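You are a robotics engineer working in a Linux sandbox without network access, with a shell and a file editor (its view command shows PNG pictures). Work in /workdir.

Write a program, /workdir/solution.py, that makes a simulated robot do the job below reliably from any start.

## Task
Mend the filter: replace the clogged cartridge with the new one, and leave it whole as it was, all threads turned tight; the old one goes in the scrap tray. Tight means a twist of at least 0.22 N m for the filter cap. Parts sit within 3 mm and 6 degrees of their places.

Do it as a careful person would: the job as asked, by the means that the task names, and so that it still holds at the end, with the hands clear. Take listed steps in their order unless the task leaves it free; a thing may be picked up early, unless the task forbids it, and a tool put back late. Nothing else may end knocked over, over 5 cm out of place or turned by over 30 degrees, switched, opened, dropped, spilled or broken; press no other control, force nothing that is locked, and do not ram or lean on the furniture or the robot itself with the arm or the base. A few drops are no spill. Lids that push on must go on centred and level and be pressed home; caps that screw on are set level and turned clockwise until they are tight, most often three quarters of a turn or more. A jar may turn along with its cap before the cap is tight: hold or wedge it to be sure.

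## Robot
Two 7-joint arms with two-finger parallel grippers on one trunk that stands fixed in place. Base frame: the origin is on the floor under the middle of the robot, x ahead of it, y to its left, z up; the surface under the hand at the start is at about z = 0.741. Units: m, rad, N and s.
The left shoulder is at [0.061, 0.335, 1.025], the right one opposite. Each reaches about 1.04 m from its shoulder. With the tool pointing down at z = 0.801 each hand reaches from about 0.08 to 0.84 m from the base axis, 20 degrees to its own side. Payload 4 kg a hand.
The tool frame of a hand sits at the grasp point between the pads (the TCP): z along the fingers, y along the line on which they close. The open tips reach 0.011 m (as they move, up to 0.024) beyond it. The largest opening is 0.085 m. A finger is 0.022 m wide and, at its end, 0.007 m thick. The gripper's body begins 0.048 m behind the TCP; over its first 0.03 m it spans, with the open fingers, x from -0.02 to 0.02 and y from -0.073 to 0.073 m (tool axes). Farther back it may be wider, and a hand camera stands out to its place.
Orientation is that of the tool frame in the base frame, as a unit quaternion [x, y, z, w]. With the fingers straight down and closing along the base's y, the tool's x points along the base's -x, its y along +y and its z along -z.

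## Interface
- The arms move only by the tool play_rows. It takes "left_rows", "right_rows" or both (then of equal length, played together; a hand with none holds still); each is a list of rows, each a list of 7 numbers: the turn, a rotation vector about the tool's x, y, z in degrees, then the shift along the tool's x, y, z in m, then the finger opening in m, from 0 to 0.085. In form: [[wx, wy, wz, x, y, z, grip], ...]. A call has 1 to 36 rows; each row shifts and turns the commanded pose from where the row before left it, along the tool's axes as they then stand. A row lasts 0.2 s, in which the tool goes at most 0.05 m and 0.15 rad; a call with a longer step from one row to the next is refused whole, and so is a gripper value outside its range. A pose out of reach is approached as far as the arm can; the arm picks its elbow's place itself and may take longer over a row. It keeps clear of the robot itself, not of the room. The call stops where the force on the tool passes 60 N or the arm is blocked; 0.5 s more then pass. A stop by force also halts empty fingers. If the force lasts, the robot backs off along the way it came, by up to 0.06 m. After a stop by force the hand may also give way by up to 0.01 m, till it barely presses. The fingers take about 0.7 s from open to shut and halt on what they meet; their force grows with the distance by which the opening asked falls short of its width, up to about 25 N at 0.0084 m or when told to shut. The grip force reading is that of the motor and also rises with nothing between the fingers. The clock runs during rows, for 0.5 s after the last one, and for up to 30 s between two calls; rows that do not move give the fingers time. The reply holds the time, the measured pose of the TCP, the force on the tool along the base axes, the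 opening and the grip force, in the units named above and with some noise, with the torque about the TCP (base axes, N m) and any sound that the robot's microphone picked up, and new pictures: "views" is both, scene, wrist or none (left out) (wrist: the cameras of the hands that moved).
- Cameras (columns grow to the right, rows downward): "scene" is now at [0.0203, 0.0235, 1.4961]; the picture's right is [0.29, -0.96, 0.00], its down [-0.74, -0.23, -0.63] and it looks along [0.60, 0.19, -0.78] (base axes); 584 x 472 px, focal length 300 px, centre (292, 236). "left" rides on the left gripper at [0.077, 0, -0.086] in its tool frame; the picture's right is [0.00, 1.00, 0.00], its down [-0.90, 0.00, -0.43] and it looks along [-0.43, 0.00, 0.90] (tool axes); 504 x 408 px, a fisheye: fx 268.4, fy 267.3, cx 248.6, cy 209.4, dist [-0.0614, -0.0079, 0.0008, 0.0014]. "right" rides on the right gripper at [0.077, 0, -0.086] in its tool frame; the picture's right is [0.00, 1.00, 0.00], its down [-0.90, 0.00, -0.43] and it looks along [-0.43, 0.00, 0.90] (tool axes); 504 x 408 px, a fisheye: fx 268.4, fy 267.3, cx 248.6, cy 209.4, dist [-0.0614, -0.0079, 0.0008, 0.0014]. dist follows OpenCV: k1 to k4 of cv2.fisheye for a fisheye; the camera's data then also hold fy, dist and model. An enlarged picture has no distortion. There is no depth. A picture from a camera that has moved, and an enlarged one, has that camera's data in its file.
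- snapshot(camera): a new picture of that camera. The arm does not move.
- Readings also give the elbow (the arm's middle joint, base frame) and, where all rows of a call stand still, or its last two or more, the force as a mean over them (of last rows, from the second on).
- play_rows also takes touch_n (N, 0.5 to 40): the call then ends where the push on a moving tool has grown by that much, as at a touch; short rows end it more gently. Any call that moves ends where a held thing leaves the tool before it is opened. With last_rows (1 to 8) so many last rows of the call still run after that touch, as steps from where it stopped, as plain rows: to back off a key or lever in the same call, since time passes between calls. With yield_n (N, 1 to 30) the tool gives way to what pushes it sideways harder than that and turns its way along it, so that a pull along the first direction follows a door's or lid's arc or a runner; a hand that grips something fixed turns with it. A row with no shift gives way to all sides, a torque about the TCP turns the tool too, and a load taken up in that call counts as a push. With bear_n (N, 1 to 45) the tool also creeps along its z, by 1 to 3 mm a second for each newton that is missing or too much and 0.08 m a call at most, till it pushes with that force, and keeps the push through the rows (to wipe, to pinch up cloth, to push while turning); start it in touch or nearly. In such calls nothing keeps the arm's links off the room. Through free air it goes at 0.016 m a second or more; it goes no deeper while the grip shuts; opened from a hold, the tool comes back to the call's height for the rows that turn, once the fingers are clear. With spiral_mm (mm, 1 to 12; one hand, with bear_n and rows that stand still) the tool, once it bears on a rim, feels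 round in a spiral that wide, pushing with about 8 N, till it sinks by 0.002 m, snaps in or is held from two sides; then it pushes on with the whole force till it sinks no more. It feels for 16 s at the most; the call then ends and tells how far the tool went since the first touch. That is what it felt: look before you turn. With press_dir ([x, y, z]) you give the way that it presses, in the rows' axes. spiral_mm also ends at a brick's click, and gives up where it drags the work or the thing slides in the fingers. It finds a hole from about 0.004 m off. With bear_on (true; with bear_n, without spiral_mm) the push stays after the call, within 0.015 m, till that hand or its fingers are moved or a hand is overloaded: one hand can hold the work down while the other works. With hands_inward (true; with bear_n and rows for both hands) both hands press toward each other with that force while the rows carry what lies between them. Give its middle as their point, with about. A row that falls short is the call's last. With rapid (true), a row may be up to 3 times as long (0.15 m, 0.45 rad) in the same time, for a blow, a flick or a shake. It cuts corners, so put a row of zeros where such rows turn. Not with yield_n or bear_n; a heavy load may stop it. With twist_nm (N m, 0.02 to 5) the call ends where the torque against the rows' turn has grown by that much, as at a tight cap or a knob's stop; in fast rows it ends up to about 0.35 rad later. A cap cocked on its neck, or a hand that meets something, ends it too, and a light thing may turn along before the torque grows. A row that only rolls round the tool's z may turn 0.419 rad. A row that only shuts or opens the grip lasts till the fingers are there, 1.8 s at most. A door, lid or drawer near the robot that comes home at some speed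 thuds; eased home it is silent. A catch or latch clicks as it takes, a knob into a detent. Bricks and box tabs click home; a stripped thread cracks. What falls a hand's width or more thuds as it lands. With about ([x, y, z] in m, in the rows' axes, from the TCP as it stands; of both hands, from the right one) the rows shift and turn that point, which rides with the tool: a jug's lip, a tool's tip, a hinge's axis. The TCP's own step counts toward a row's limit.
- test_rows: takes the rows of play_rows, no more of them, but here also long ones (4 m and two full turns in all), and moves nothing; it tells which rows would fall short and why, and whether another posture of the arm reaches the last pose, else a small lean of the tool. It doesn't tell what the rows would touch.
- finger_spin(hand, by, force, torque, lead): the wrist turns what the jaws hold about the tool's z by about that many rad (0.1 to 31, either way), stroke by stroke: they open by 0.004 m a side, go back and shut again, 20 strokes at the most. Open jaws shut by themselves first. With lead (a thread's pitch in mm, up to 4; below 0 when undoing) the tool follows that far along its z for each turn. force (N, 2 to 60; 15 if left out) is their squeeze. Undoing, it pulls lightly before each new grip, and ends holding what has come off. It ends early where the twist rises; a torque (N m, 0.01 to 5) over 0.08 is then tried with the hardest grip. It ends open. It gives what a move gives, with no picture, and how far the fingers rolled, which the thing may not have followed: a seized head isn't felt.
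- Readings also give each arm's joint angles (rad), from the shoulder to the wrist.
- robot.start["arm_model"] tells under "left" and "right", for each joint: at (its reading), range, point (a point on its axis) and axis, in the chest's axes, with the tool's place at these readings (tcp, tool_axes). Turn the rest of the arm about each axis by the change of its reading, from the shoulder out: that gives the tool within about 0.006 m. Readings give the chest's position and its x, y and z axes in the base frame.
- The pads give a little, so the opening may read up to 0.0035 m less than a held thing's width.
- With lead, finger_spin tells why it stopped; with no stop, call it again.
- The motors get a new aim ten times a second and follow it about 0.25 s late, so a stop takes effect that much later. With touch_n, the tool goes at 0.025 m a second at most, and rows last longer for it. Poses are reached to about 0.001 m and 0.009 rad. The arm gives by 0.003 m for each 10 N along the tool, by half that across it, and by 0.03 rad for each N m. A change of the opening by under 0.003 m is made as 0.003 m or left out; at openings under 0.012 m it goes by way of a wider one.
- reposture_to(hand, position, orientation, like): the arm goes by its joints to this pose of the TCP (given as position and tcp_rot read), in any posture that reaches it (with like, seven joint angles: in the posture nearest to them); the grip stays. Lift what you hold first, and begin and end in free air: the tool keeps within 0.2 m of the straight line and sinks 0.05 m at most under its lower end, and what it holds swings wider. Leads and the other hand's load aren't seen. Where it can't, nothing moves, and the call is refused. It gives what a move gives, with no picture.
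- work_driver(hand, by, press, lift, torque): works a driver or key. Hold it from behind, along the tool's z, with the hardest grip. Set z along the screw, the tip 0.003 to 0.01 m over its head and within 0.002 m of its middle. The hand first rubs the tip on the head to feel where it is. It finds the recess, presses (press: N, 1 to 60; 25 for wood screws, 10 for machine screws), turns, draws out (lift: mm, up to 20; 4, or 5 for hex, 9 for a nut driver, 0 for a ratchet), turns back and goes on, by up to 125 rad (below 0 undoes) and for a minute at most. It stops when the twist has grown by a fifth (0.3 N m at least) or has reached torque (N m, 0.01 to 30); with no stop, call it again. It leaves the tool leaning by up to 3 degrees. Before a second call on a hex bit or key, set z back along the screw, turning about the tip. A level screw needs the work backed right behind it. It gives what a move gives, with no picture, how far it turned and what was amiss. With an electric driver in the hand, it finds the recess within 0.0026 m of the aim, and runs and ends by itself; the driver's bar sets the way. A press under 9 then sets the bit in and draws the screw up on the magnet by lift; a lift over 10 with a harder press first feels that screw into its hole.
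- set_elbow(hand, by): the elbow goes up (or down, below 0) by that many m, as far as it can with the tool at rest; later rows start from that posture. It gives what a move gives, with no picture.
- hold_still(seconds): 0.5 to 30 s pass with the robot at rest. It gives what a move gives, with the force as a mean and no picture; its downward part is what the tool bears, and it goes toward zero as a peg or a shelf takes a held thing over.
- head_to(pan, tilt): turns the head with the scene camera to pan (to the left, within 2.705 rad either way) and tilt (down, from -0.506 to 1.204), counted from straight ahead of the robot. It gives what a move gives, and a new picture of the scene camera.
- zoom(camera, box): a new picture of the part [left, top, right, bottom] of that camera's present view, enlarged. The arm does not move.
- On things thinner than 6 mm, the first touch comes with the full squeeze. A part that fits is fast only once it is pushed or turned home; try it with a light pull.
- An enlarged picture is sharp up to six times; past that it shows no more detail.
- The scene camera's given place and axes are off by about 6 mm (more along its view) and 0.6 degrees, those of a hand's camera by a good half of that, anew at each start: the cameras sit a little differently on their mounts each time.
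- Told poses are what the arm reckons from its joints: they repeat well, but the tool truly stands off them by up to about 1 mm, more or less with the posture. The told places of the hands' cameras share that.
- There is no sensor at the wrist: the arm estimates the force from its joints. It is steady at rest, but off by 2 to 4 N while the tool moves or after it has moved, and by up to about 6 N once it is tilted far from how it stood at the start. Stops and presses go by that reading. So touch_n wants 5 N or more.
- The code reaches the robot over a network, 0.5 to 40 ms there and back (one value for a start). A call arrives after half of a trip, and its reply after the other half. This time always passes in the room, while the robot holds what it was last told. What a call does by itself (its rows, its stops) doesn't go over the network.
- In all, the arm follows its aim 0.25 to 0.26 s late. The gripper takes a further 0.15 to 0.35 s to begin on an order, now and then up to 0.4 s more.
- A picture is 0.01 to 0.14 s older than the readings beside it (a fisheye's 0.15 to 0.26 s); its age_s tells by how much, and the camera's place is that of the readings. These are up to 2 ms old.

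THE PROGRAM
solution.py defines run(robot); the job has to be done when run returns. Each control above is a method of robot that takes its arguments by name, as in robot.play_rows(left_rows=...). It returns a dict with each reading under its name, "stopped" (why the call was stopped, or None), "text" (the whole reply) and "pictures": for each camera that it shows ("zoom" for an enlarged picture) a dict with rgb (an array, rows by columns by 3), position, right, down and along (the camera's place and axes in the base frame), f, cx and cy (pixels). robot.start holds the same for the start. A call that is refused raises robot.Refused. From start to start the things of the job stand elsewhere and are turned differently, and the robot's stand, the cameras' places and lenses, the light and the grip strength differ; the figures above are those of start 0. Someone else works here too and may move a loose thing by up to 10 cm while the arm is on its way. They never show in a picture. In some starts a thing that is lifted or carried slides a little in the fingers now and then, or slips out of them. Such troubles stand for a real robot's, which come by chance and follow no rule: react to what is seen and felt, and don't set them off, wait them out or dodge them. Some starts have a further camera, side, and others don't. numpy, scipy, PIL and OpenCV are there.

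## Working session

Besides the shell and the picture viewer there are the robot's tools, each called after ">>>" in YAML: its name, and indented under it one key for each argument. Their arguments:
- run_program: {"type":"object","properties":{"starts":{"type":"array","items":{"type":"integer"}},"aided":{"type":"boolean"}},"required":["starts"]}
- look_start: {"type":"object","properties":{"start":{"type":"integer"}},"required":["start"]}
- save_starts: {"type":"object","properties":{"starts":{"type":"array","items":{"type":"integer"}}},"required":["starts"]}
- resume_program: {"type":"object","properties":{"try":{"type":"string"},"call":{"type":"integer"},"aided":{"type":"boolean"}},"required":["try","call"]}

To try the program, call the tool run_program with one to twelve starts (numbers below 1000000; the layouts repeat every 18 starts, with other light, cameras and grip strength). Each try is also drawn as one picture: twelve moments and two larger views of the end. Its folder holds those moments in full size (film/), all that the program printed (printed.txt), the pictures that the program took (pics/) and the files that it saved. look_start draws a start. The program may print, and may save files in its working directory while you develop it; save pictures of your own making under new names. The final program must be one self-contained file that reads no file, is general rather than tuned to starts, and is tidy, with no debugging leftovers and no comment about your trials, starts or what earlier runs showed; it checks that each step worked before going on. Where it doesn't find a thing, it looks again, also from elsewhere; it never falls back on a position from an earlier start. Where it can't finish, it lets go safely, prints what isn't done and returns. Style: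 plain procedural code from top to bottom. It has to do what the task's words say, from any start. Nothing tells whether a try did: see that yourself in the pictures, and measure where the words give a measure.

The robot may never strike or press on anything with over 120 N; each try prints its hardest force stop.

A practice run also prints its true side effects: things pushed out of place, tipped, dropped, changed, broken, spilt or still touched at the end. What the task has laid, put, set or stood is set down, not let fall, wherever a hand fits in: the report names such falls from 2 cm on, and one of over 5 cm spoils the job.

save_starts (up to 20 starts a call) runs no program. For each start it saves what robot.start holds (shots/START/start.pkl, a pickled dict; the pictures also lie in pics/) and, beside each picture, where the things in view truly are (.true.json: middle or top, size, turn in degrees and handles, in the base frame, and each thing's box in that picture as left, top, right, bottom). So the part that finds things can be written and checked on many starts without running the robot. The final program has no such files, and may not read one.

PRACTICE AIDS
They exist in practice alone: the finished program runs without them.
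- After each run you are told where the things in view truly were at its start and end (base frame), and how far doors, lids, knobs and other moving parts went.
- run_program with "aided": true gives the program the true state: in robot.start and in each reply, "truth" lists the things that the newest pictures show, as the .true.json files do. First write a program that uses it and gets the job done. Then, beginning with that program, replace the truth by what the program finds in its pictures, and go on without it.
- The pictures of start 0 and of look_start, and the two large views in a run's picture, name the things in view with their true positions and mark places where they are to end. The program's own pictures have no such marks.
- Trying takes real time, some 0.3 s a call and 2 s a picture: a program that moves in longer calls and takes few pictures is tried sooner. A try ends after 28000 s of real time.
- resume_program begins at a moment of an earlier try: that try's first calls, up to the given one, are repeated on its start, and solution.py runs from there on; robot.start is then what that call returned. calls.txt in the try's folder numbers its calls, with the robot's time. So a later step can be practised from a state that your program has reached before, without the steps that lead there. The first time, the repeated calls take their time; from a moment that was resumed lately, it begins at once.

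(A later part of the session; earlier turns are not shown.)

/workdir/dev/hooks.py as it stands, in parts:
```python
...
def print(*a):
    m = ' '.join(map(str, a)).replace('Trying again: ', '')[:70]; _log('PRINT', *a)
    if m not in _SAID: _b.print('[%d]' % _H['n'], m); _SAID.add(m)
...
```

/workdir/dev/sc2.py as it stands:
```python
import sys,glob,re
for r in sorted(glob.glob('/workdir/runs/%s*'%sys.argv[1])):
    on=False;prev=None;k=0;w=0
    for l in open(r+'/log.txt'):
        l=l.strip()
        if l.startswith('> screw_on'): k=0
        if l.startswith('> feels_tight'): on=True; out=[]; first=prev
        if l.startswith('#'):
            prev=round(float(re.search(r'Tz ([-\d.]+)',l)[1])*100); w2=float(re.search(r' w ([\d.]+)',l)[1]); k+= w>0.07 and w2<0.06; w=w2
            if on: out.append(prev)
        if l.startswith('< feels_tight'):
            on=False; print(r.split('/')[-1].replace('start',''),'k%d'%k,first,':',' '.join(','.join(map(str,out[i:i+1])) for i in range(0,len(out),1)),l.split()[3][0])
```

```bash
cd /workdir/dev; python ev.py 019 | grep -v "is mended\|slipped\|DROP\| t0 err"; python sc2.py 019
```

```text
== 019_start1
      #325 bowl rel [-145, -81, 28] t90 err [0, -1, 0] t90 sc 0.45
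      #362 bowl rel [-144, -82, 28] t90 err [-1, -1, 0] t90 sc 0.45
== 019_start10
      #246 bowl rel [-129, 5, 42] t180 err [-1, -1, -1] t0 sc 0.41
      #286 bowl rel [-187, -55, 27] t89 err [0, -1, 0] t90 sc 0.46
      #338 old rel [-76, 44, 20] t90 err [-1, -1, -1] t89 sc 0.52
      #377 old rel [-6, 149, 20] t90 err [-1, -1, -2] t89 sc 0.56
      #420 old rel [-22, 124, 20] t90 err [0, 0, -2] t89 sc 0.56
      #451 old rel [1, 146, 20] t90 err [0, -1, -1] t90 sc 0.56
      #522 new rel [65, 246, 20] t90 err [0, -1, 0] t90 sc 0.50
      #558 new rel [70, 250, 20] t90 err [71, -134, 12] t92 sc 0.20
      #573 new rel [70, 250, 20] t90 err [78, -213, 4] t91 sc 0.19
      #588 new rel [70, 250, 20] t90 err [85, -270, -16] t90 sc 0.23
      #609 new rel [70, 250, 20] t90 err [0, -1, -1] t91 sc 0.48
      #646 new rel [73, 249, 19] t90 err [0, -1, -1] t89 sc 0.52
      #727 bowl rel [-116, 60, 28] t90 err [-1, -1, 0] t90 sc 0.41
      #764 bowl rel [-123, 30, 28] t90 err [-1, -1, -1] t90 sc 0.46
== 019_start13
  #130 the hand met something on its way to the cap
      #247 bowl rel [33, 131, 42] t180 err [0, -1, 0] t180 sc 0.47
      #340 old rel [-89, -69, 20] t90 err [0, -1, 0] t90 sc 0.64
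      #535 bowl rel [-267, 85, -721] t90 err [259, -78, 760] t91 sc 0.28
  #543 stopped in row 2 (left hand): the held thing left the tool; the commanded pose is now the 
      #565 bowl rel [-276, 87, -721] t90 err [268, -80, 758] t89 sc 0.25
      #586 bowl rel [-276, 87, -721] t90 err [271, -102, 744] t90 sc 0.25
      #601 bowl rel [-276, 87, -721] t90 err [287, -100, 744] t89 sc 0.28
  #609 stopped in row 2 (left hand): the held thing left the tool; the commanded pose is now the 
      #631 bowl rel [-279, 89, -721] t90 err [289, -102, 744] t89 sc 0.30
  #640 the hand met something on its way to the bowl
      #668 bowl rel [-281, 92, -721] t90 err [274, -84, 765] t91 sc 0.28
      #683 bowl rel [-281, 92, -721] t90 err [291, -106, 743] t89 sc 0.28
  #691 stopped in row 2 (left hand): the held thing left the tool; the commanded pose is now the 
      #713 bowl rel [-284, 95, -721] t90 err [294, -108, 744] t89 sc 0.30
  #722 the hand met something on its way to the bowl
      #750 bowl rel [-285, 99, -721] t90 err [294, -112, 747] t91 sc 0.30
  #759 the hand met something on its way to the bowl
      #787 bowl rel [-287, 101, -721] t90 err [287, -102, 770] t2 sc 0.20
      #802 bowl rel [-287, 101, -721] t90 err [287, -102, 769] t176 sc 0.20
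      #817 bowl rel [-287, 101, -721] t90 err [280, -106, 794] t90 sc 0.27
      #838 bowl rel [-287, 101, -721] t90 err [296, -112, 746] t90 sc 0.29
  #847 the hand met something on its way to the bowl
      #875 bowl rel [-288, 103, -721] t90 err [282, -101, 773] t90 sc 0.28
  #882 the fingers did not get hold of the bowl
      #911 bowl rel [-295, 104, -721] t90 err [288, -119, 752] t88 sc 0.26
      #926 bowl rel [-295, 104, -721] t90 err [288, -95, 748] t89 sc 0.28
  #934 Stopped because stopped in row 2 (left hand): the held thing left the tool; the commanded 
== 019_start2
      #175 bowl rel [-199, -53, 27] t91 err [1, -2, 2] t89 sc 0.48
  #262 the new cartridge does not go down in its place
      #294 new rel [-302, 654, 11] t90 err [447, -599, 11] t87 sc 0.16
      #309 new rel [-302, 654, 11] t90 err [446, -601, 15] t89 sc 0.16
      #324 new rel [-302, 654, 11] t90 err [460, -658, -6] t90 sc 0.27
      #345 new rel [-302, 654, 11] t90 err [60, -818, 37] t98 sc 0.20
      #360 new rel [-302, 654, 11] t90 err [-15, -824, 37] t53 sc 0.07
      #375 new rel [-302, 654, 11] t90 err [76, -886, 28] t95 sc 0.15
  #375 the new cartridge is nowhere to be seen
      #404 new rel [-302, 654, 11] t90 err [438, -526, -15] t84 sc 0.21
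      #419 new rel [-302, 654, 11] t90 err [447, -603, 13] t91 sc 0.17
      #434 new rel [-302, 654, 11] t90 err [484, -735, 50] t87 sc 0.23
      #455 new rel [-302, 654, 11] t90 err [89, -884, -18] t95 sc 0.27
      #470 new rel [-302, 654, 11] t90 err [-53, -690, 18] t162 sc 0.08
      #485 new rel [-302, 654, 11] t90 err [81, -837, -19] t90 sc 0.28
  #485 the new cartridge is nowhere to be seen
      #514 new rel [-302, 654, 11] t90 err [437, -523, -6] t90 sc 0.27
      #529 new rel [-302, 654, 11] t90 err [450, -600, -5] t91 sc 0.24
      #544 new rel [-302, 654, 11] t90 err [270, -630, -8] t96 sc 0.25
      #565 new rel [-302, 654, 11] t90 err [57, -789, 5] t85 sc 0.17
      #580 new rel [-302, 654, 11] t90 err [84, -852, -20] t88 sc 0.29
      #595 new rel [-302, 654, 11] t90 err [9, -671, 28] t44 sc 0.10
  #595 the new cartridge is nowhere to be seen
      #624 new rel [-302, 654, 11] t90 err [448, -603, 11] t88 sc 0.16
      #639 new rel [-302, 654, 11] t90 err [437, -526, -7] t89 sc 0.28
      #654 new rel [-302, 654, 11] t90 err [460, -658, -5] t90 sc 0.27
      #675 new rel [-302, 654, 11] t90 err [84, -850, -17] t92 sc 0.27
      #690 new rel [-302, 654, 11] t90 err [81, -835, -22] t93 sc 0.28
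      #705 new rel [-302, 654, 11] t90 err [12, -832, 5] t92 sc 0.20
  #705 the new cartridge is nowhere to be seen
      #734 new rel [-302, 654, 11] t90 err [447, -601, 11] t88 sc 0.16
      #749 new rel [-302, 654, 11] t90 err [451, -604, -4] t91 sc 0.23
      #764 new rel [-302, 654, 11] t90 err [459, -656, -7] t89 sc 0.29
      #785 new rel [-302, 654, 11] t90 err [22, -901, -10] t86 sc 0.25
      #800 new rel [-302, 654, 11] t90 err [-9, -997, -21] t92 sc 0.20
      #815 new rel [-302, 654, 11] t90 err [23, -620, 44] t104 sc 0.15
  #815 the new cartridge is nowhere to be seen
      #844 new rel [-302, 654, 11] t90 err [451, -424, 18] t78 sc 0.18
      #859 new rel [-302, 654, 11] t90 err [450, -600, -4] t90 sc 0.24
      #874 new rel [-302, 654, 11] t90 err [433, -525, 41] t96 sc 0.17
      #895 new rel [-302, 654, 11] t90 err [40, -526, 6] t106 sc 0.15
      #910 new rel [-302, 654, 11] t90 err [47, -828, 3] t91 sc 0.21
      #925 new rel [-302, 654, 11] t90 err [52, -929, 2] t93 sc 0.16
  #925 the new cartridge is nowhere to be seen
      #954 new rel [-302, 654, 11] t90 err [447, -603, 12] t92 sc 0.17
      #969 new rel [-302, 654, 11] t90 err [435, -465, 35] t85 sc 0.18
      #984 new rel [-302, 654, 11] t90 err [482, -737, 21] t92 sc 0.25
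      #1005 new rel [-302, 654, 11] t90 err [-10, -695, 4] t140 sc 0.09
      #1020 new rel [-302, 654, 11] t90 err [42, -900, 44] t115 sc 0.20
      #1035 new rel [-302, 654, 11] t90 err [81, -857, 0] t89 sc 0.20
  #1035 the new cartridge is nowhere to be seen
      #1064 new rel [-302, 654, 11] t90 err [437, -526, -4] t90 sc 0.27
      #1079 new rel [-302, 654, 11] t90 err [450, -600, -4] t91 sc 0.26
      #1094 new rel [-302, 654, 11] t90 err [461, -663, -4] t90 sc 0.25
      #1115 new rel [-302, 654, 11] t90 err [87, -870, -21] t90 sc 0.31
      #1130 new rel [-302, 654, 11] t90 err [90, -888, -19] t85 sc 0.29
      #1145 new rel [-302, 654, 11] t90 err [81, -838, -19] t93 sc 0.27
  #1145 Stopped because the new cartridge is nowhere to be seen. Not done: put the new cartridge i
== 019_start4
  #108 the cap is nowhere to be seen
  #123 the cap is nowhere to be seen
  #138 the cap is nowhere to be seen
  #153 the cap is nowhere to be seen
  #168 the cap is nowhere to be seen
  #183 the cap is nowhere to be seen
  #198 the cap is nowhere to be seen
  #213 the cap is nowhere to be seen
  #228 Stopped because the cap is nowhere to be seen. Not done: take the cap off, take the bowl o
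== 019_start6
      #266 old rel [-23, -141, 24] t90 err [0, -1, 1] t90 sc 0.50
      #306 old rel [-158, -60, 41] t180 err [169, 304, -49] t93 sc 0.23
      #321 old rel [-158, -60, 41] t180 err [211, 288, -42] t94 sc 0.21
      #336 old rel [-158, -60, 41] t180 err [247, 281, -40] t86 sc 0.22
      #357 old rel [-158, -60, 41] t180 err [239, -214, -56] t87 sc 0.23
      #372 old rel [-158, -60, 41] t180 err [184, -202, -35] t92 sc 0.20
      #387 old rel [-158, -60, 41] t180 err [196, 314, -49] t106 sc 0.22
  #387 the clogged cartridge is nowhere to be seen
      #411 old rel [-158, -60, 41] t180 err [170, 303, -49] t92 sc 0.26
      #426 old rel [-158, -60, 41] t180 err [168, 296, -42] t92 sc 0.24
      #441 old rel [-158, -60, 41] t180 err [292, 273, -42] t91 sc 0.21
      #462 old rel [-158, -60, 41] t180 err [183, -184, -42] t92 sc 0.24
      #477 old rel [-158, -60, 41] t180 err [239, -215, -55] t93 sc 0.25
      #492 old rel [-158, -60, 41] t180 err [116, -195, -39] t94 sc 0.18
  #492 the clogged cartridge is nowhere to be seen
      #516 old rel [-158, -60, 41] t180 err [170, 304, -49] t89 sc 0.26
      #531 old rel [-158, -60, 41] t180 err [168, 296, -42] t89 sc 0.25
      #546 old rel [-158, -60, 41] t180 err [115, 307, -41] t90 sc 0.24
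      #567 old rel [-158, -60, 41] t180 err [238, -215, -49] t84 sc 0.23
      #582 old rel [-158, -60, 41] t180 err [186, -204, -50] t93 sc 0.24
      #597 old rel [-158, -60, 41] t180 err [238, -215, -54] t84 sc 0.23
  #597 the clogged cartridge is nowhere to be seen
      #621 old rel [-158, -60, 41] t180 err [153, 321, -33] t74 sc 0.23
      #636 old rel [-158, -60, 41] t180 err [170, 304, -49] t92 sc 0.24
      #651 old rel [-158, -60, 41] t180 err [117, 314, -49] t90 sc 0.23
      #672 old rel [-158, -60, 41] t180 err [239, -215, -54] t93 sc 0.25
      #687 old rel [-158, -60, 41] t180 err [185, -203, -41] t87 sc 0.23
      #702 old rel [-158, -60, 41] t180 err [198, 317, -47] t105 sc 0.24
  #702 the clogged cartridge is nowhere to be seen
      #726 old rel [-158, -60, 41] t180 err [170, 303, -49] t88 sc 0.24
      #741 old rel [-158, -60, 41] t180 err [291, 274, -42] t87 sc 0.21
      #756 old rel [-158, -60, 41] t180 err [118, 314, -51] t86 sc 0.23
      #777 old rel [-158, -60, 41] t180 err [186, -203, -43] t92 sc 0.24
      #792 old rel [-158, -60, 41] t180 err [223, -211, -49] t93 sc 0.19
      #807 old rel [-158, -60, 41] t180 err [186, -203, -45] t93 sc 0.24
  #807 the clogged cartridge is nowhere to be seen
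      #831 old rel [-158, -60, 41] t180 err [171, 304, -47] t86 sc 0.22
      #846 old rel [-158, -60, 41] t180 err [169, 304, -49] t88 sc 0.23
      #861 old rel [-158, -60, 41] t180 err [214, 288, -41] t94 sc 0.19
      #882 old rel [-158, -60, 41] t180 err [184, -202, -42] t87 sc 0.23
      #897 old rel [-158, -60, 41] t180 err [186, -204, -50] t87 sc 0.24
      #912 old rel [-158, -60, 41] t180 err [164, -285, -50] t83 sc 0.10
  #912 the clogged cartridge is nowhere to be seen
      #936 old rel [-158, -60, 41] t180 err [170, 303, -49] t91 sc 0.24
      #951 old rel [-158, -60, 41] t180 err [169, 303, -51] t92 sc 0.23
      #966 old rel [-158, -60, 41] t180 err [109, 308, -42] t90 sc 0.25
      #987 old rel [-158, -60, 41] t180 err [183, -208, -36] t86 sc 0.20
      #1002 old rel [-158, -60, 41] t180 err [239, -214, -52] t87 sc 0.22
      #1017 old rel [-158, -60, 41] t180 err [197, 317, -37] t74 sc 0.24
  #1017 the clogged cartridge is nowhere to be seen
      #1041 old rel [-158, -60, 41] t180 err [250, 280, -41] t88 sc 0.21
      #1056 old rel [-158, -60, 41] t180 err [112, 316, -46] t96 sc 0.24
      #1071 old rel [-158, -60, 41] t180 err [214, 287, -40] t94 sc 0.21
      #1092 old rel [-158, -60, 41] t180 err [187, -204, -48] t87 sc 0.22
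      #1107 old rel [-158, -60, 41] t180 err [237, -214, -51] t87 sc 0.22
      #1122 old rel [-158, -60, 41] t180 err [165, -283, -54] t93 sc 0.10
  #1122 Stopped because the clogged cartridge is nowhere to be seen. Not done: put the clogged car
== 019_start8
      #217 bowl rel [-121, 29, 27] t90 err [2, 0, 0] t90 sc 0.37
      #253 bowl rel [-120, 26, 28] t90 err [1, 0, 0] t90 sc 0.37
      #286 bowl rel [-130, -43, 27] t90 err [2, 0, 0] t90 sc 0.44
      #472 bowl rel [-131, -46, 41] t180 err [2, 0, 0] t179 sc 0.45
      #514 bowl rel [-129, -48, 41] t180 err [1, 0, 1] t0 sc 0.43
== 019_start9
      #139 bowl rel [-97, 11, 28] t90 err [0, 0, -1] t91 sc 0.44
      #170 bowl rel [-92, 20, 28] t90 err [1, 0, -1] t90 sc 0.46
      #224 old rel [-19, -161, 24] t90 err [0, 0, 0] t90 sc 0.55
      #257 old rel [-25, -169, 24] t90 err [0, -1, -1] t90 sc 0.53
  #268 the arm did not get to its place
  #277 the clogged cartridge does not go down in its place
      #313 old rel [1, 188, 19] t90 err [0, 0, 1] t90 sc 0.50
  #341 the hand met something on its way to the clogged cartridge
      #364 old rel [-12, 160, 38] t180 err [0, 1, 0] t0 sc 0.63
  #385 the clogged cartridge does not go down in its place
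  #416 the clogged cartridge does not go down in its place
  #447 the clogged cartridge does not go down in its place
  #478 the clogged cartridge does not go down in its place
      #514 old rel [-30, -145, 38] t180 err [0, 1, -1] t0 sc 0.65
  #535 Stopped because the clogged cartridge does not go down in its place. Not done: put the clo
019_1 k11 -54 : 24 40 40 32 37 38 24 T
019_10 k9 -33 : 65 54 T
019_8 k9 -40 : 34 70 T
```

```bash
cd /workdir/dev; cat > t14.py <<'E'
import glob,re
FL={'018_start6':'bowl old','019_start8':'old bowl cap','019_start10':'bowl old cap','019_start13':'bowl old','016_start12':'cap','018_start4':'old','018_start8':'old','018_start2':'old'}
for r in sorted(glob.glob('/workdir/runs/01[4-9]*')):
    name=r.split('/')[-1]; T={}; out={}; pend=None; thud=False
    for l in open(r+'/log.txt'):
        l=l.strip()
        if l.startswith('#'): thud='thud' in l
        if l.startswith('TRUE'):
            for m in re.finditer(r'(\w+)(\[.*?\]) t(\d+) y(-?\d+)',l): T[m[1]]=(eval(m[2]),int(m[3]))
        if l.startswith('DROP'):
            k=l.split("'")[1]; k='old' if 'clog' in k else k.split()[0]; pend=(k,eval(l[l.index('['):]),thud)
        if pend and (l.startswith('< guess') or l.startswith('< locate =')):
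            k,p,th=pend; pend=None; b=T['body'][0]; c=T[k][0]
            out.setdefault(k,[]).append('%d,%d,%d>%d,%d,%d%s'%(*[x*100 for x in p],(c[0]-b[0])*100,(c[1]-b[1])*100,(c[2]-b[2]+.067)*100,'!'*th))
    for k,v in out.items(): print('F' if k in FL.get(name,'') else '-',k,name.replace('_start','/'),' '.join(v))
E
python t14.py | sort; f=../runs/019_start2/log.txt; grep -B22 "> calm_down the new cartridge does" $f | sed 's/^ *//' | grep -v "^>" | cut -c1-130
```

```text
- bowl 014/20 0,0,19>0,0,8 -11,-5,19>-11,-4,4!
- bowl 014/23 -1,1,24>-16,11,2 -10,8,13>-10,8,4
- bowl 018/13 4,13,22>4,13,4! 5,13,13>4,13,4 4,13,22>4,13,4!
- bowl 018/2 -11,-4,22>-18,-1,2! -17,-2,16>-19,-2,2!
- bowl 018/4 0,0,19>0,0,8 -5,5,24>-9,5,2!
- bowl 018/8 -11,7,24>-15,12,2!
- bowl 018/9 0,0,15>0,0,8 -1,0,24>-2,0,13 -12,-2,8>0,0,8
- bowl 019/1 0,0,15>0,0,8 -3,-1,24>-14,-8,2! -15,-9,12>-14,-8,2
- bowl 019/2 -12,-3,20>-12,-3,4! -12,-3,12>-19,-5,2!
- bowl 019/6 -12,3,22>-12,3,4! -12,3,11>-12,4,4
- bowl 019/9 -5,0,24>-9,1,2 -11,1,24>-9,2,2!
- cap 015/12 -11,6,7>-12,6,1 -8,5,18>-17,3,1!
- cap 015/5 -12,-1,16>-15,1,1! -12,-1,13>-12,-2,1!
- cap 015/6 -4,4,17>-12,7,1! -8,9,18>-6,9,1!
- cap 015/7 -2,2,18>-6,7,1! -2,2,18>-8,6,1
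- cap 016/13 -12,2,9>-12,2,1 -12,2,10>-13,2,1! -1,0,18>-15,4,1 -15,4,16>-15,3,1!
- cap 016/6 -8,8,18>-7,7,1! 0,0,18>-11,20,1
- cap 019/1 -13,7,12>-13,7,1! -13,7,5>-13,7,1
- cap 019/13 -13,1,9>-13,1,1! -13,-2,15>-12,-3,1!
- cap 019/4 -2,4,18>-4,83,-72!
- new 014/20 -3,7,23>-3,8,3!
- new 014/23 0,18,11>0,18,3
- new 018/6 4,12,23>4,21,1! 2,17,23>5,26,1!
- new 018/9 7,13,23>7,13,3! 6,12,23>7,5,2!
- new 019/10 5,23,14>7,25,2! 5,23,7>7,24,1
- new 019/13 -11,12,20>-11,12,3! -11,12,21>-11,12,3!
- new 019/2 0,3,23>-30,65,1
- old 014/20 0,0,17>0,0,7
- old 014/23 0,0,23>0,0,7
- old 018/9 0,0,21>0,0,7! 0,0,16>0,0,7
- old 019/6 0,0,14>0,0,7 -7,-12,24>-2,-14,2!
- old 019/9 -6,-12,24>-1,-16,2! -4,-15,13>-2,-16,2
F bowl 018/6 0,0,24>0,0,8 -1,0,24>0,0,8 0,0,24>0,0,8
F bowl 019/10 -5,0,24>-12,0,4 -13,0,16>-18,-5,2! -13,-1,21>-11,6,2! -13,4,15>-12,3,2
F bowl 019/13 1,5,24>3,13,4 2,7,24>-26,8,-72!
F bowl 019/8 -5,-1,24>-12,2,2 -11,3,16>-12,2,2! -13,-4,22>-13,-4,4! -13,-4,14>-12,-4,4
F cap 016/12 -11,6,11>-11,6,1! -11,6,18>-11,6,1! -3,1,18>-40,8,-67!
F cap 019/10 -11,10,11>-12,10,1! -12,11,5>-12,11,1 -2,2,18>-16,9,1 -16,9,6>0,0,13
F cap 019/8 -8,7,18>-7,6,1! -11,10,18>-11,11,1!
F old 018/2 -1,-3,23>-6,-4,1
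F old 018/4 -3,-4,23>-6,-13,2! -2,-4,23>-10,-4,1!
F old 018/6 -9,-10,24>-20,-13,2! -18,-7,23>-19,-8,2!
F old 018/8 -5,-14,24>-6,-9,1!
F old 019/10 -3,-8,24>-7,4,2! -8,6,4>0,14,2
F old 019/13 0,0,20>0,0,7! -3,-6,24>-8,-6,2!
F old 019/8 0,0,20>0,0,7 -4,-12,24>-5,-12,6!
< inspect_all_round = True new cartridge[0.4171, 0.2049, 0.79][0.0, 0.0, 1.0]
< locate = None new cartridge[0.4171, 0.2049, 0.79][0.0, 0.0, 1.0]
< choose = ([0.4171, 0.2049, 0.8122],-19.3,15) new cartridge[0.4171, 0.2049, 0.79][0.0, 0.0, 1.0]
#250 t376.6 [0.4167, 0.2046, 0.932] F [0.0, 0.4, 0.2] Tz -0.16 w 0.0605  
#251 t377.3 [0.4174, 0.2047, 0.9322] F [0.4, 0.9, 0.4] Tz -0.15 w 0.0605  
#252 t378.6 [0.4171, 0.2061, 0.8667] F [-1.5, -1.4, 1.9] Tz 0.04 w 0.0605  
#253 t381.5 [0.418, 0.2047, 0.8126] F [-1.9, -0.4, 1.4] Tz 0.17 w 0.0605  
#254 t383.3 [0.4179, 0.2042, 0.8129] F [-1.0, 0.0, -0.8] Tz -0.02 w 0.0399  
#255 t386.7 [0.4173, 0.2049, 0.8412] F [-1.4, -0.1, -0.9] Tz -0.07 w 0.0399  
DROP ('new cartridge', 'install:new') [-0.078, 0.1008, 0.0889]
#256 t389.4 [0.4175, 0.2039, 0.9853] F [-0.1, -0.9, -0.6] Tz -0.07 w 0.0399  
< choose = ([0.4962, 0.1037, 0.8532],-27.43,15.4) new cartridge[0.4171, 0.2049, 0.79][0.0, 0.0, 1.0]
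#258 t391.5 [0.4969, 0.1039, 0.9846] F [-1.9, -0.2, -1.0] Tz -0.09 w 0.0399  
#259 t392.2 [0.4962, 0.1033, 0.9662] F [-0.2, 0.0, -0.2] Tz 0.03 w 0.0399  
#260 t398.8 [0.4961, 0.1037, 0.8813] F [-2.0, -0.7, 2.9] Tz -0.04 w 0.0399 STOP 
#261 t399.5 [0.4962, 0.1036, 0.8813] F [-2.9, -0.7, 6.9] Tz -0.04 w 0.0399  
#262 t400.3 [0.4961, 0.1038, 0.882] F [-2.1, -0.6, 1.9] Tz -0.11 w 0.0399  
< lower = 0.02805
```

```bash
cd /workdir/dev && cat p1.py
```

```text
"""Replace the clogged cartridge of a filter.

One arm unscrews the cap, sets cap and bowl aside, stands the clogged cartridge
in the scrap tray, puts the new cartridge and the bowl on the seat and screws
the cap tight. Every part is a cylinder that is found by its outline and tint.
Lengths are in m, angles in degrees.
"""
from itertools import product
from types import SimpleNamespace

import cv2
import numpy as np
from scipy.optimize import least_squares
from scipy.spatial.transform import Rotation

UP = np.array([0.0, 0.0, 1.0])
FLAT = np.array([1.0, 1.0, 0.0])

# Heights above the work board.
TRAY_FLOOR, TRAY_RIM = 0.004, 0.03
SEAT, ROD_TIP, CAP_TOP = 0.04, 0.135, 0.1445

# The filter's foot, block, pipe stubs and rod: half depth, half width and height.
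BODY_BOXES = ((0.05, 0.062, 0.005), (0.036, 0.046, 0.046), (0.015, 0.07, 0.036), (0.005, 0.005, ROD_TIP))

ARM_REACH, WRIST_TO_TCP, FINGER_TIP = 0.733, 0.3095, 0.0234

PITCH = 0.0015
THREAD_LENGTH = 0.0057
TIGHT_NM = 0.22

# Tints: ranges of blueness and greenness, both counted from the grey of the board.
BLUE = (0.25, 2.0, -0.25, 0.15)
GLASS = (0.025, 0.3, -0.01, 0.12)
BROWN = (-1.5, -0.3, -0.2, 0.09)
WHITE = (-0.3, -0.04, -0.04, 0.05)
BRASS = (-3.0, -0.5, 0.12, 1.0)
RED = (-3.0, -0.45, -1.5, -0.17)
GREY = (-0.05, 0.05, -0.03, 0.03)


class Trouble(Exception):
    """A step has not worked."""


def make_part(name, radius, length, rings, tint, **more):
    """Describe a part. A ring is (height above the middle, radius, the end it faces or 0)."""
    return SimpleNamespace(**{
        "name": name, "radius": radius, "length": length, "rings": rings, "tint": tint,
        "wall": (-length / 2, length / 2), "clear": False, "reversible": True,
        "grip_height": length / 2 - 0.015, "grip_depth": 0.0, "foot": 0.0, "centre": None, "axis": UP, **more})


def make_parts(s):
    cartridge = [(0.038, 0.02, 1), (0.038, 0.0066, 1), (-0.038, 0.02, -1), (-0.038, 0.0066, -1)]
    s.old = make_part("clogged cartridge", 0.02, 0.076, cartridge, BROWN)
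    s.new = make_part("new cartridge", 0.02, 0.076, cartridge, WHITE)
    s.bowl = make_part("bowl", 0.028, 0.084, [(0.042 * end, radius, end) for radius in (0.0278, 0.025) for end in (1, -1)],
                       GLASS, clear=True)
    underside = [(-0.007, 0.028, -1), (-0.01, 0.0244, -1), (-0.0122, 0.021, -1)] + 3 * [(-0.0075, 0.0052, -1)]
    s.cap = make_part("cap", 0.0285, 0.0255,
                      [(0.0127, 0.0272, 1)] + underside, BLUE, wall=(-0.0067, 0.0104), reversible=False,
                      grip_height=0.003, grip_depth=0.009, foot=CAP_TOP + THREAD_LENGTH - SEAT - 0.0255)
    s.seat = make_part("filter seat", 0.036, 0.0,
                       [(0.0, 0.024, 1), (0.0, 0.0288, 1), (0.006, 0.0305, 1)] + 4 * [(ROD_TIP - SEAT, 0.004, 1)], BRASS)
    s.parts = [s.cap, s.bowl, s.old, s.new]


# ---------------------------------------------------------------- pictures

def unit(vectors):
    return vectors / (np.linalg.norm(vectors, axis=-1, keepdims=True) + 1e-12)


def circle(count):
    angles = np.linspace(0, 2 * np.pi, count, endpoint=False)
    return np.stack([np.cos(angles), np.sin(angles), 0 * angles], -1)


def grid(reach, step):
    steps = np.arange(-reach, reach, step)
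    return np.dstack([*np.meshgrid(steps, steps), np.zeros((len(steps),) * 2)])


def make_view(picture, balance=1.0):
    """Hold a picture as blueness, greenness and brightness, with its camera."""
    red, green, blue = cv2.split(np.log(picture["rgb"] * np.float32(balance) + 10))
    return SimpleNamespace(
        rgb=picture["rgb"], image=np.dstack([blue - red, green - (red + blue) / 2, (red + green + blue) / 3]),
        eye=np.array(picture["position"], float),
        axes=np.array([picture["right"], picture["down"], picture["along"]], float).T,
        focal=np.array([picture["f"], picture.get("fy", picture["f"])], float),
        middle=np.array([picture["cx"], picture["cy"]], float),
        fisheye=picture["dist"] if picture.get("model") == "fisheye" else None, edges={})


def remount(view, error):
    """The same view from a camera that is shifted and turned on its mount."""
    return SimpleNamespace(**{**vars(view), "eye": view.eye + view.axes @ error[:3],
                              "axes": view.axes @ Rotation.from_rotvec(error[3:6]).as_matrix()})


def project(view, points):
    local = (points - view.eye) @ view.axes
    if view.fisheye is None:
        scale = 1 / np.maximum(local[..., 2], 1e-3)
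    else:
        off = np.hypot(local[..., 0], local[..., 1]) + 1e-9
        angle = np.minimum(np.arctan2(off, local[..., 2]), 1.6)
        scale = angle * np.polyval([*view.fisheye[::-1], 1], angle ** 2) / off
    return view.middle + view.focal * local[..., :2] * scale[..., None]


def sample(image, pixels):
    return cv2.remap(image, pixels.astype(np.float32), None, cv2.INTER_LINEAR)


def tinted(view, tint):
    """1 where the picture has the tint, else 0."""
    blue, green, bright = cv2.split(cv2.GaussianBlur(view.image, (0, 0), 1.2))
    return ((tint[0] < blue) & (blue < tint[1]) & (tint[2] < green) & (green < tint[3])
            & (bright > 3)).astype(np.float32)


def contours(mask):
    mask = cv2.morphologyEx((mask > 0.5).astype(np.uint8), cv2.MORPH_OPEN, np.ones((3, 3)))
    return cv2.findContours(mask, cv2.RETR_EXTERNAL, cv2.CHAIN_APPROX_NONE)[0]


def edge_field(view, blur):
    """The direction of colour steps as a doubled angle; about 1 long on any clear edge."""
    if blur not in view.edges:
        image = cv2.GaussianBlur(view.image, (0, 0), blur) * np.float32([1.5, 1.5, 1.0]) * blur / 8
        dx, dy = cv2.Sobel(image, cv2.CV_32F, 1, 0), cv2.Sobel(image, cv2.CV_32F, 0, 1)
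        xx, yy, xy = (dx * dx).sum(2), (dy * dy).sum(2), (dx * dy).sum(2)
        size = 2 * round(1.5 * blur) + 1
        peak = cv2.dilate(xx + yy, np.ones((size, size))) + 0.012 ** 2
        view.edges[blur] = np.dstack([(xx - yy) / peak, 2 * xy / peak])
    return view.edges[blur]


def outline(part, centres, axes, eye, count):
    """The edges of a part in many poses, as lines of points, and which pieces are in sight."""
    height = ((eye - centres) * axes).sum(-1, keepdims=True)
    across = eye - centres - height * axes
    distance = np.linalg.norm(across, axis=-1, keepdims=True)
    near = unit(across)
    side = np.cross(axes, near)
    angles = np.linspace(-np.pi, np.pi, count + 1)
    ring = near[:, None] * np.cos(angles)[:, None] + side[:, None] * np.sin(angles)[:, None]
    wall_seen = np.cos(angles[1:] - np.pi / count) * distance > part.radius
    for level, radius, end in part.rings:
        seen = (end * (height - level) > 0) | (wall_seen & (radius > 0.8 * part.radius)) | part.clear
        yield (centres + level * axes)[:, None] + ring * radius / np.cos(np.pi / count), seen
    cosine = np.minimum(part.radius / (distance + 1e-9), 1)
    wall = centres[:, None] + axes[:, None] * np.linspace(*part.wall, count // 3 + 1)[:, None]
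    for sign in (-1, 1):
        outward = near * cosine + sign * side * np.sqrt(1 - cosine ** 2)
        yield wall + part.radius * outward[:, None], cosine < 1


def match(views, part, centres, axes, grain):
    """How well the outline of each pose lies on edges of the pictures, from 0 to about 0.8."""
    found = whole = 0.0
    for view in views:
        scale = view.focal[0] / np.linalg.norm(centres - view.eye, axis=-1)
        field = edge_field(view, max(1.2, round(float(np.median(scale) * grain) * 2) / 2))
        for points, seen in outline(part, centres, axes, view.eye, 18 if grain > 0.001 else 48):
            pixels = project(view, points)
            du, dv = np.moveaxis(np.diff(pixels, axis=1), -1, 0)
            length = np.hypot(du, dv) + 1e-9
            edge = sample(field, (pixels[:, 1:] + pixels[:, :-1]) / 2)
            along = (edge[..., 0] * (dv * dv - du * du) - edge[..., 1] * 2 * du * dv) / length
            found = found + (along * seen).sum(1) / scale
            whole = whole + (length * seen).sum(1) / scale
    return found / (whole + 0.03 * len(views))


def tint_share(views, part, centres, axes):
    """The share of each pose's surface that has the part's tint."""
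    shares = []
    for view in views:
        side = unit(np.cross(axes, view.eye - centres)) * 0.7 * part.radius
        line = centres[:, None] + axes[:, None] * np.linspace(*part.wall, 4)[:, None]
        points = np.concatenate([line + side[:, None], line - side[:, None]], 1)
        shares.append(sample(tinted(view, part.tint), project(view, points)).mean(1))
    return np.mean(shares, 0)


def refine(views, part, centres, axes, shifts, leans, grains):
    """Fit poses to the pictures by ever smaller random steps along the given free directions."""
    random = np.random.default_rng(0)
    centres, axes = np.atleast_2d(centres), np.atleast_2d(axes)
    shifts, leans = np.reshape(shifts, (-1, 3)), np.reshape(leans, (-1, 3))
    count = 60 * (len(shifts) + len(leans)) ** 2
    for grain in np.repeat(grains, 2):
        parent = random.integers(len(centres), size=count)
        shift = random.normal(0, 1.5 * grain, (count, len(shifts))) @ shifts
        lean = random.normal(0, 40 * grain, (count, len(leans))) @ leans
        centres = np.concatenate([centres, centres[parent] + shift])
        axes = np.concatenate([axes, unit(axes[parent] + lean)])
        scores = match(views, part, centres, axes, grain)
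        best = np.argsort(-scores)[:count // 40]
        centres, axes = centres[best], axes[best]
    return centres[0], axes[0], scores.max()
```

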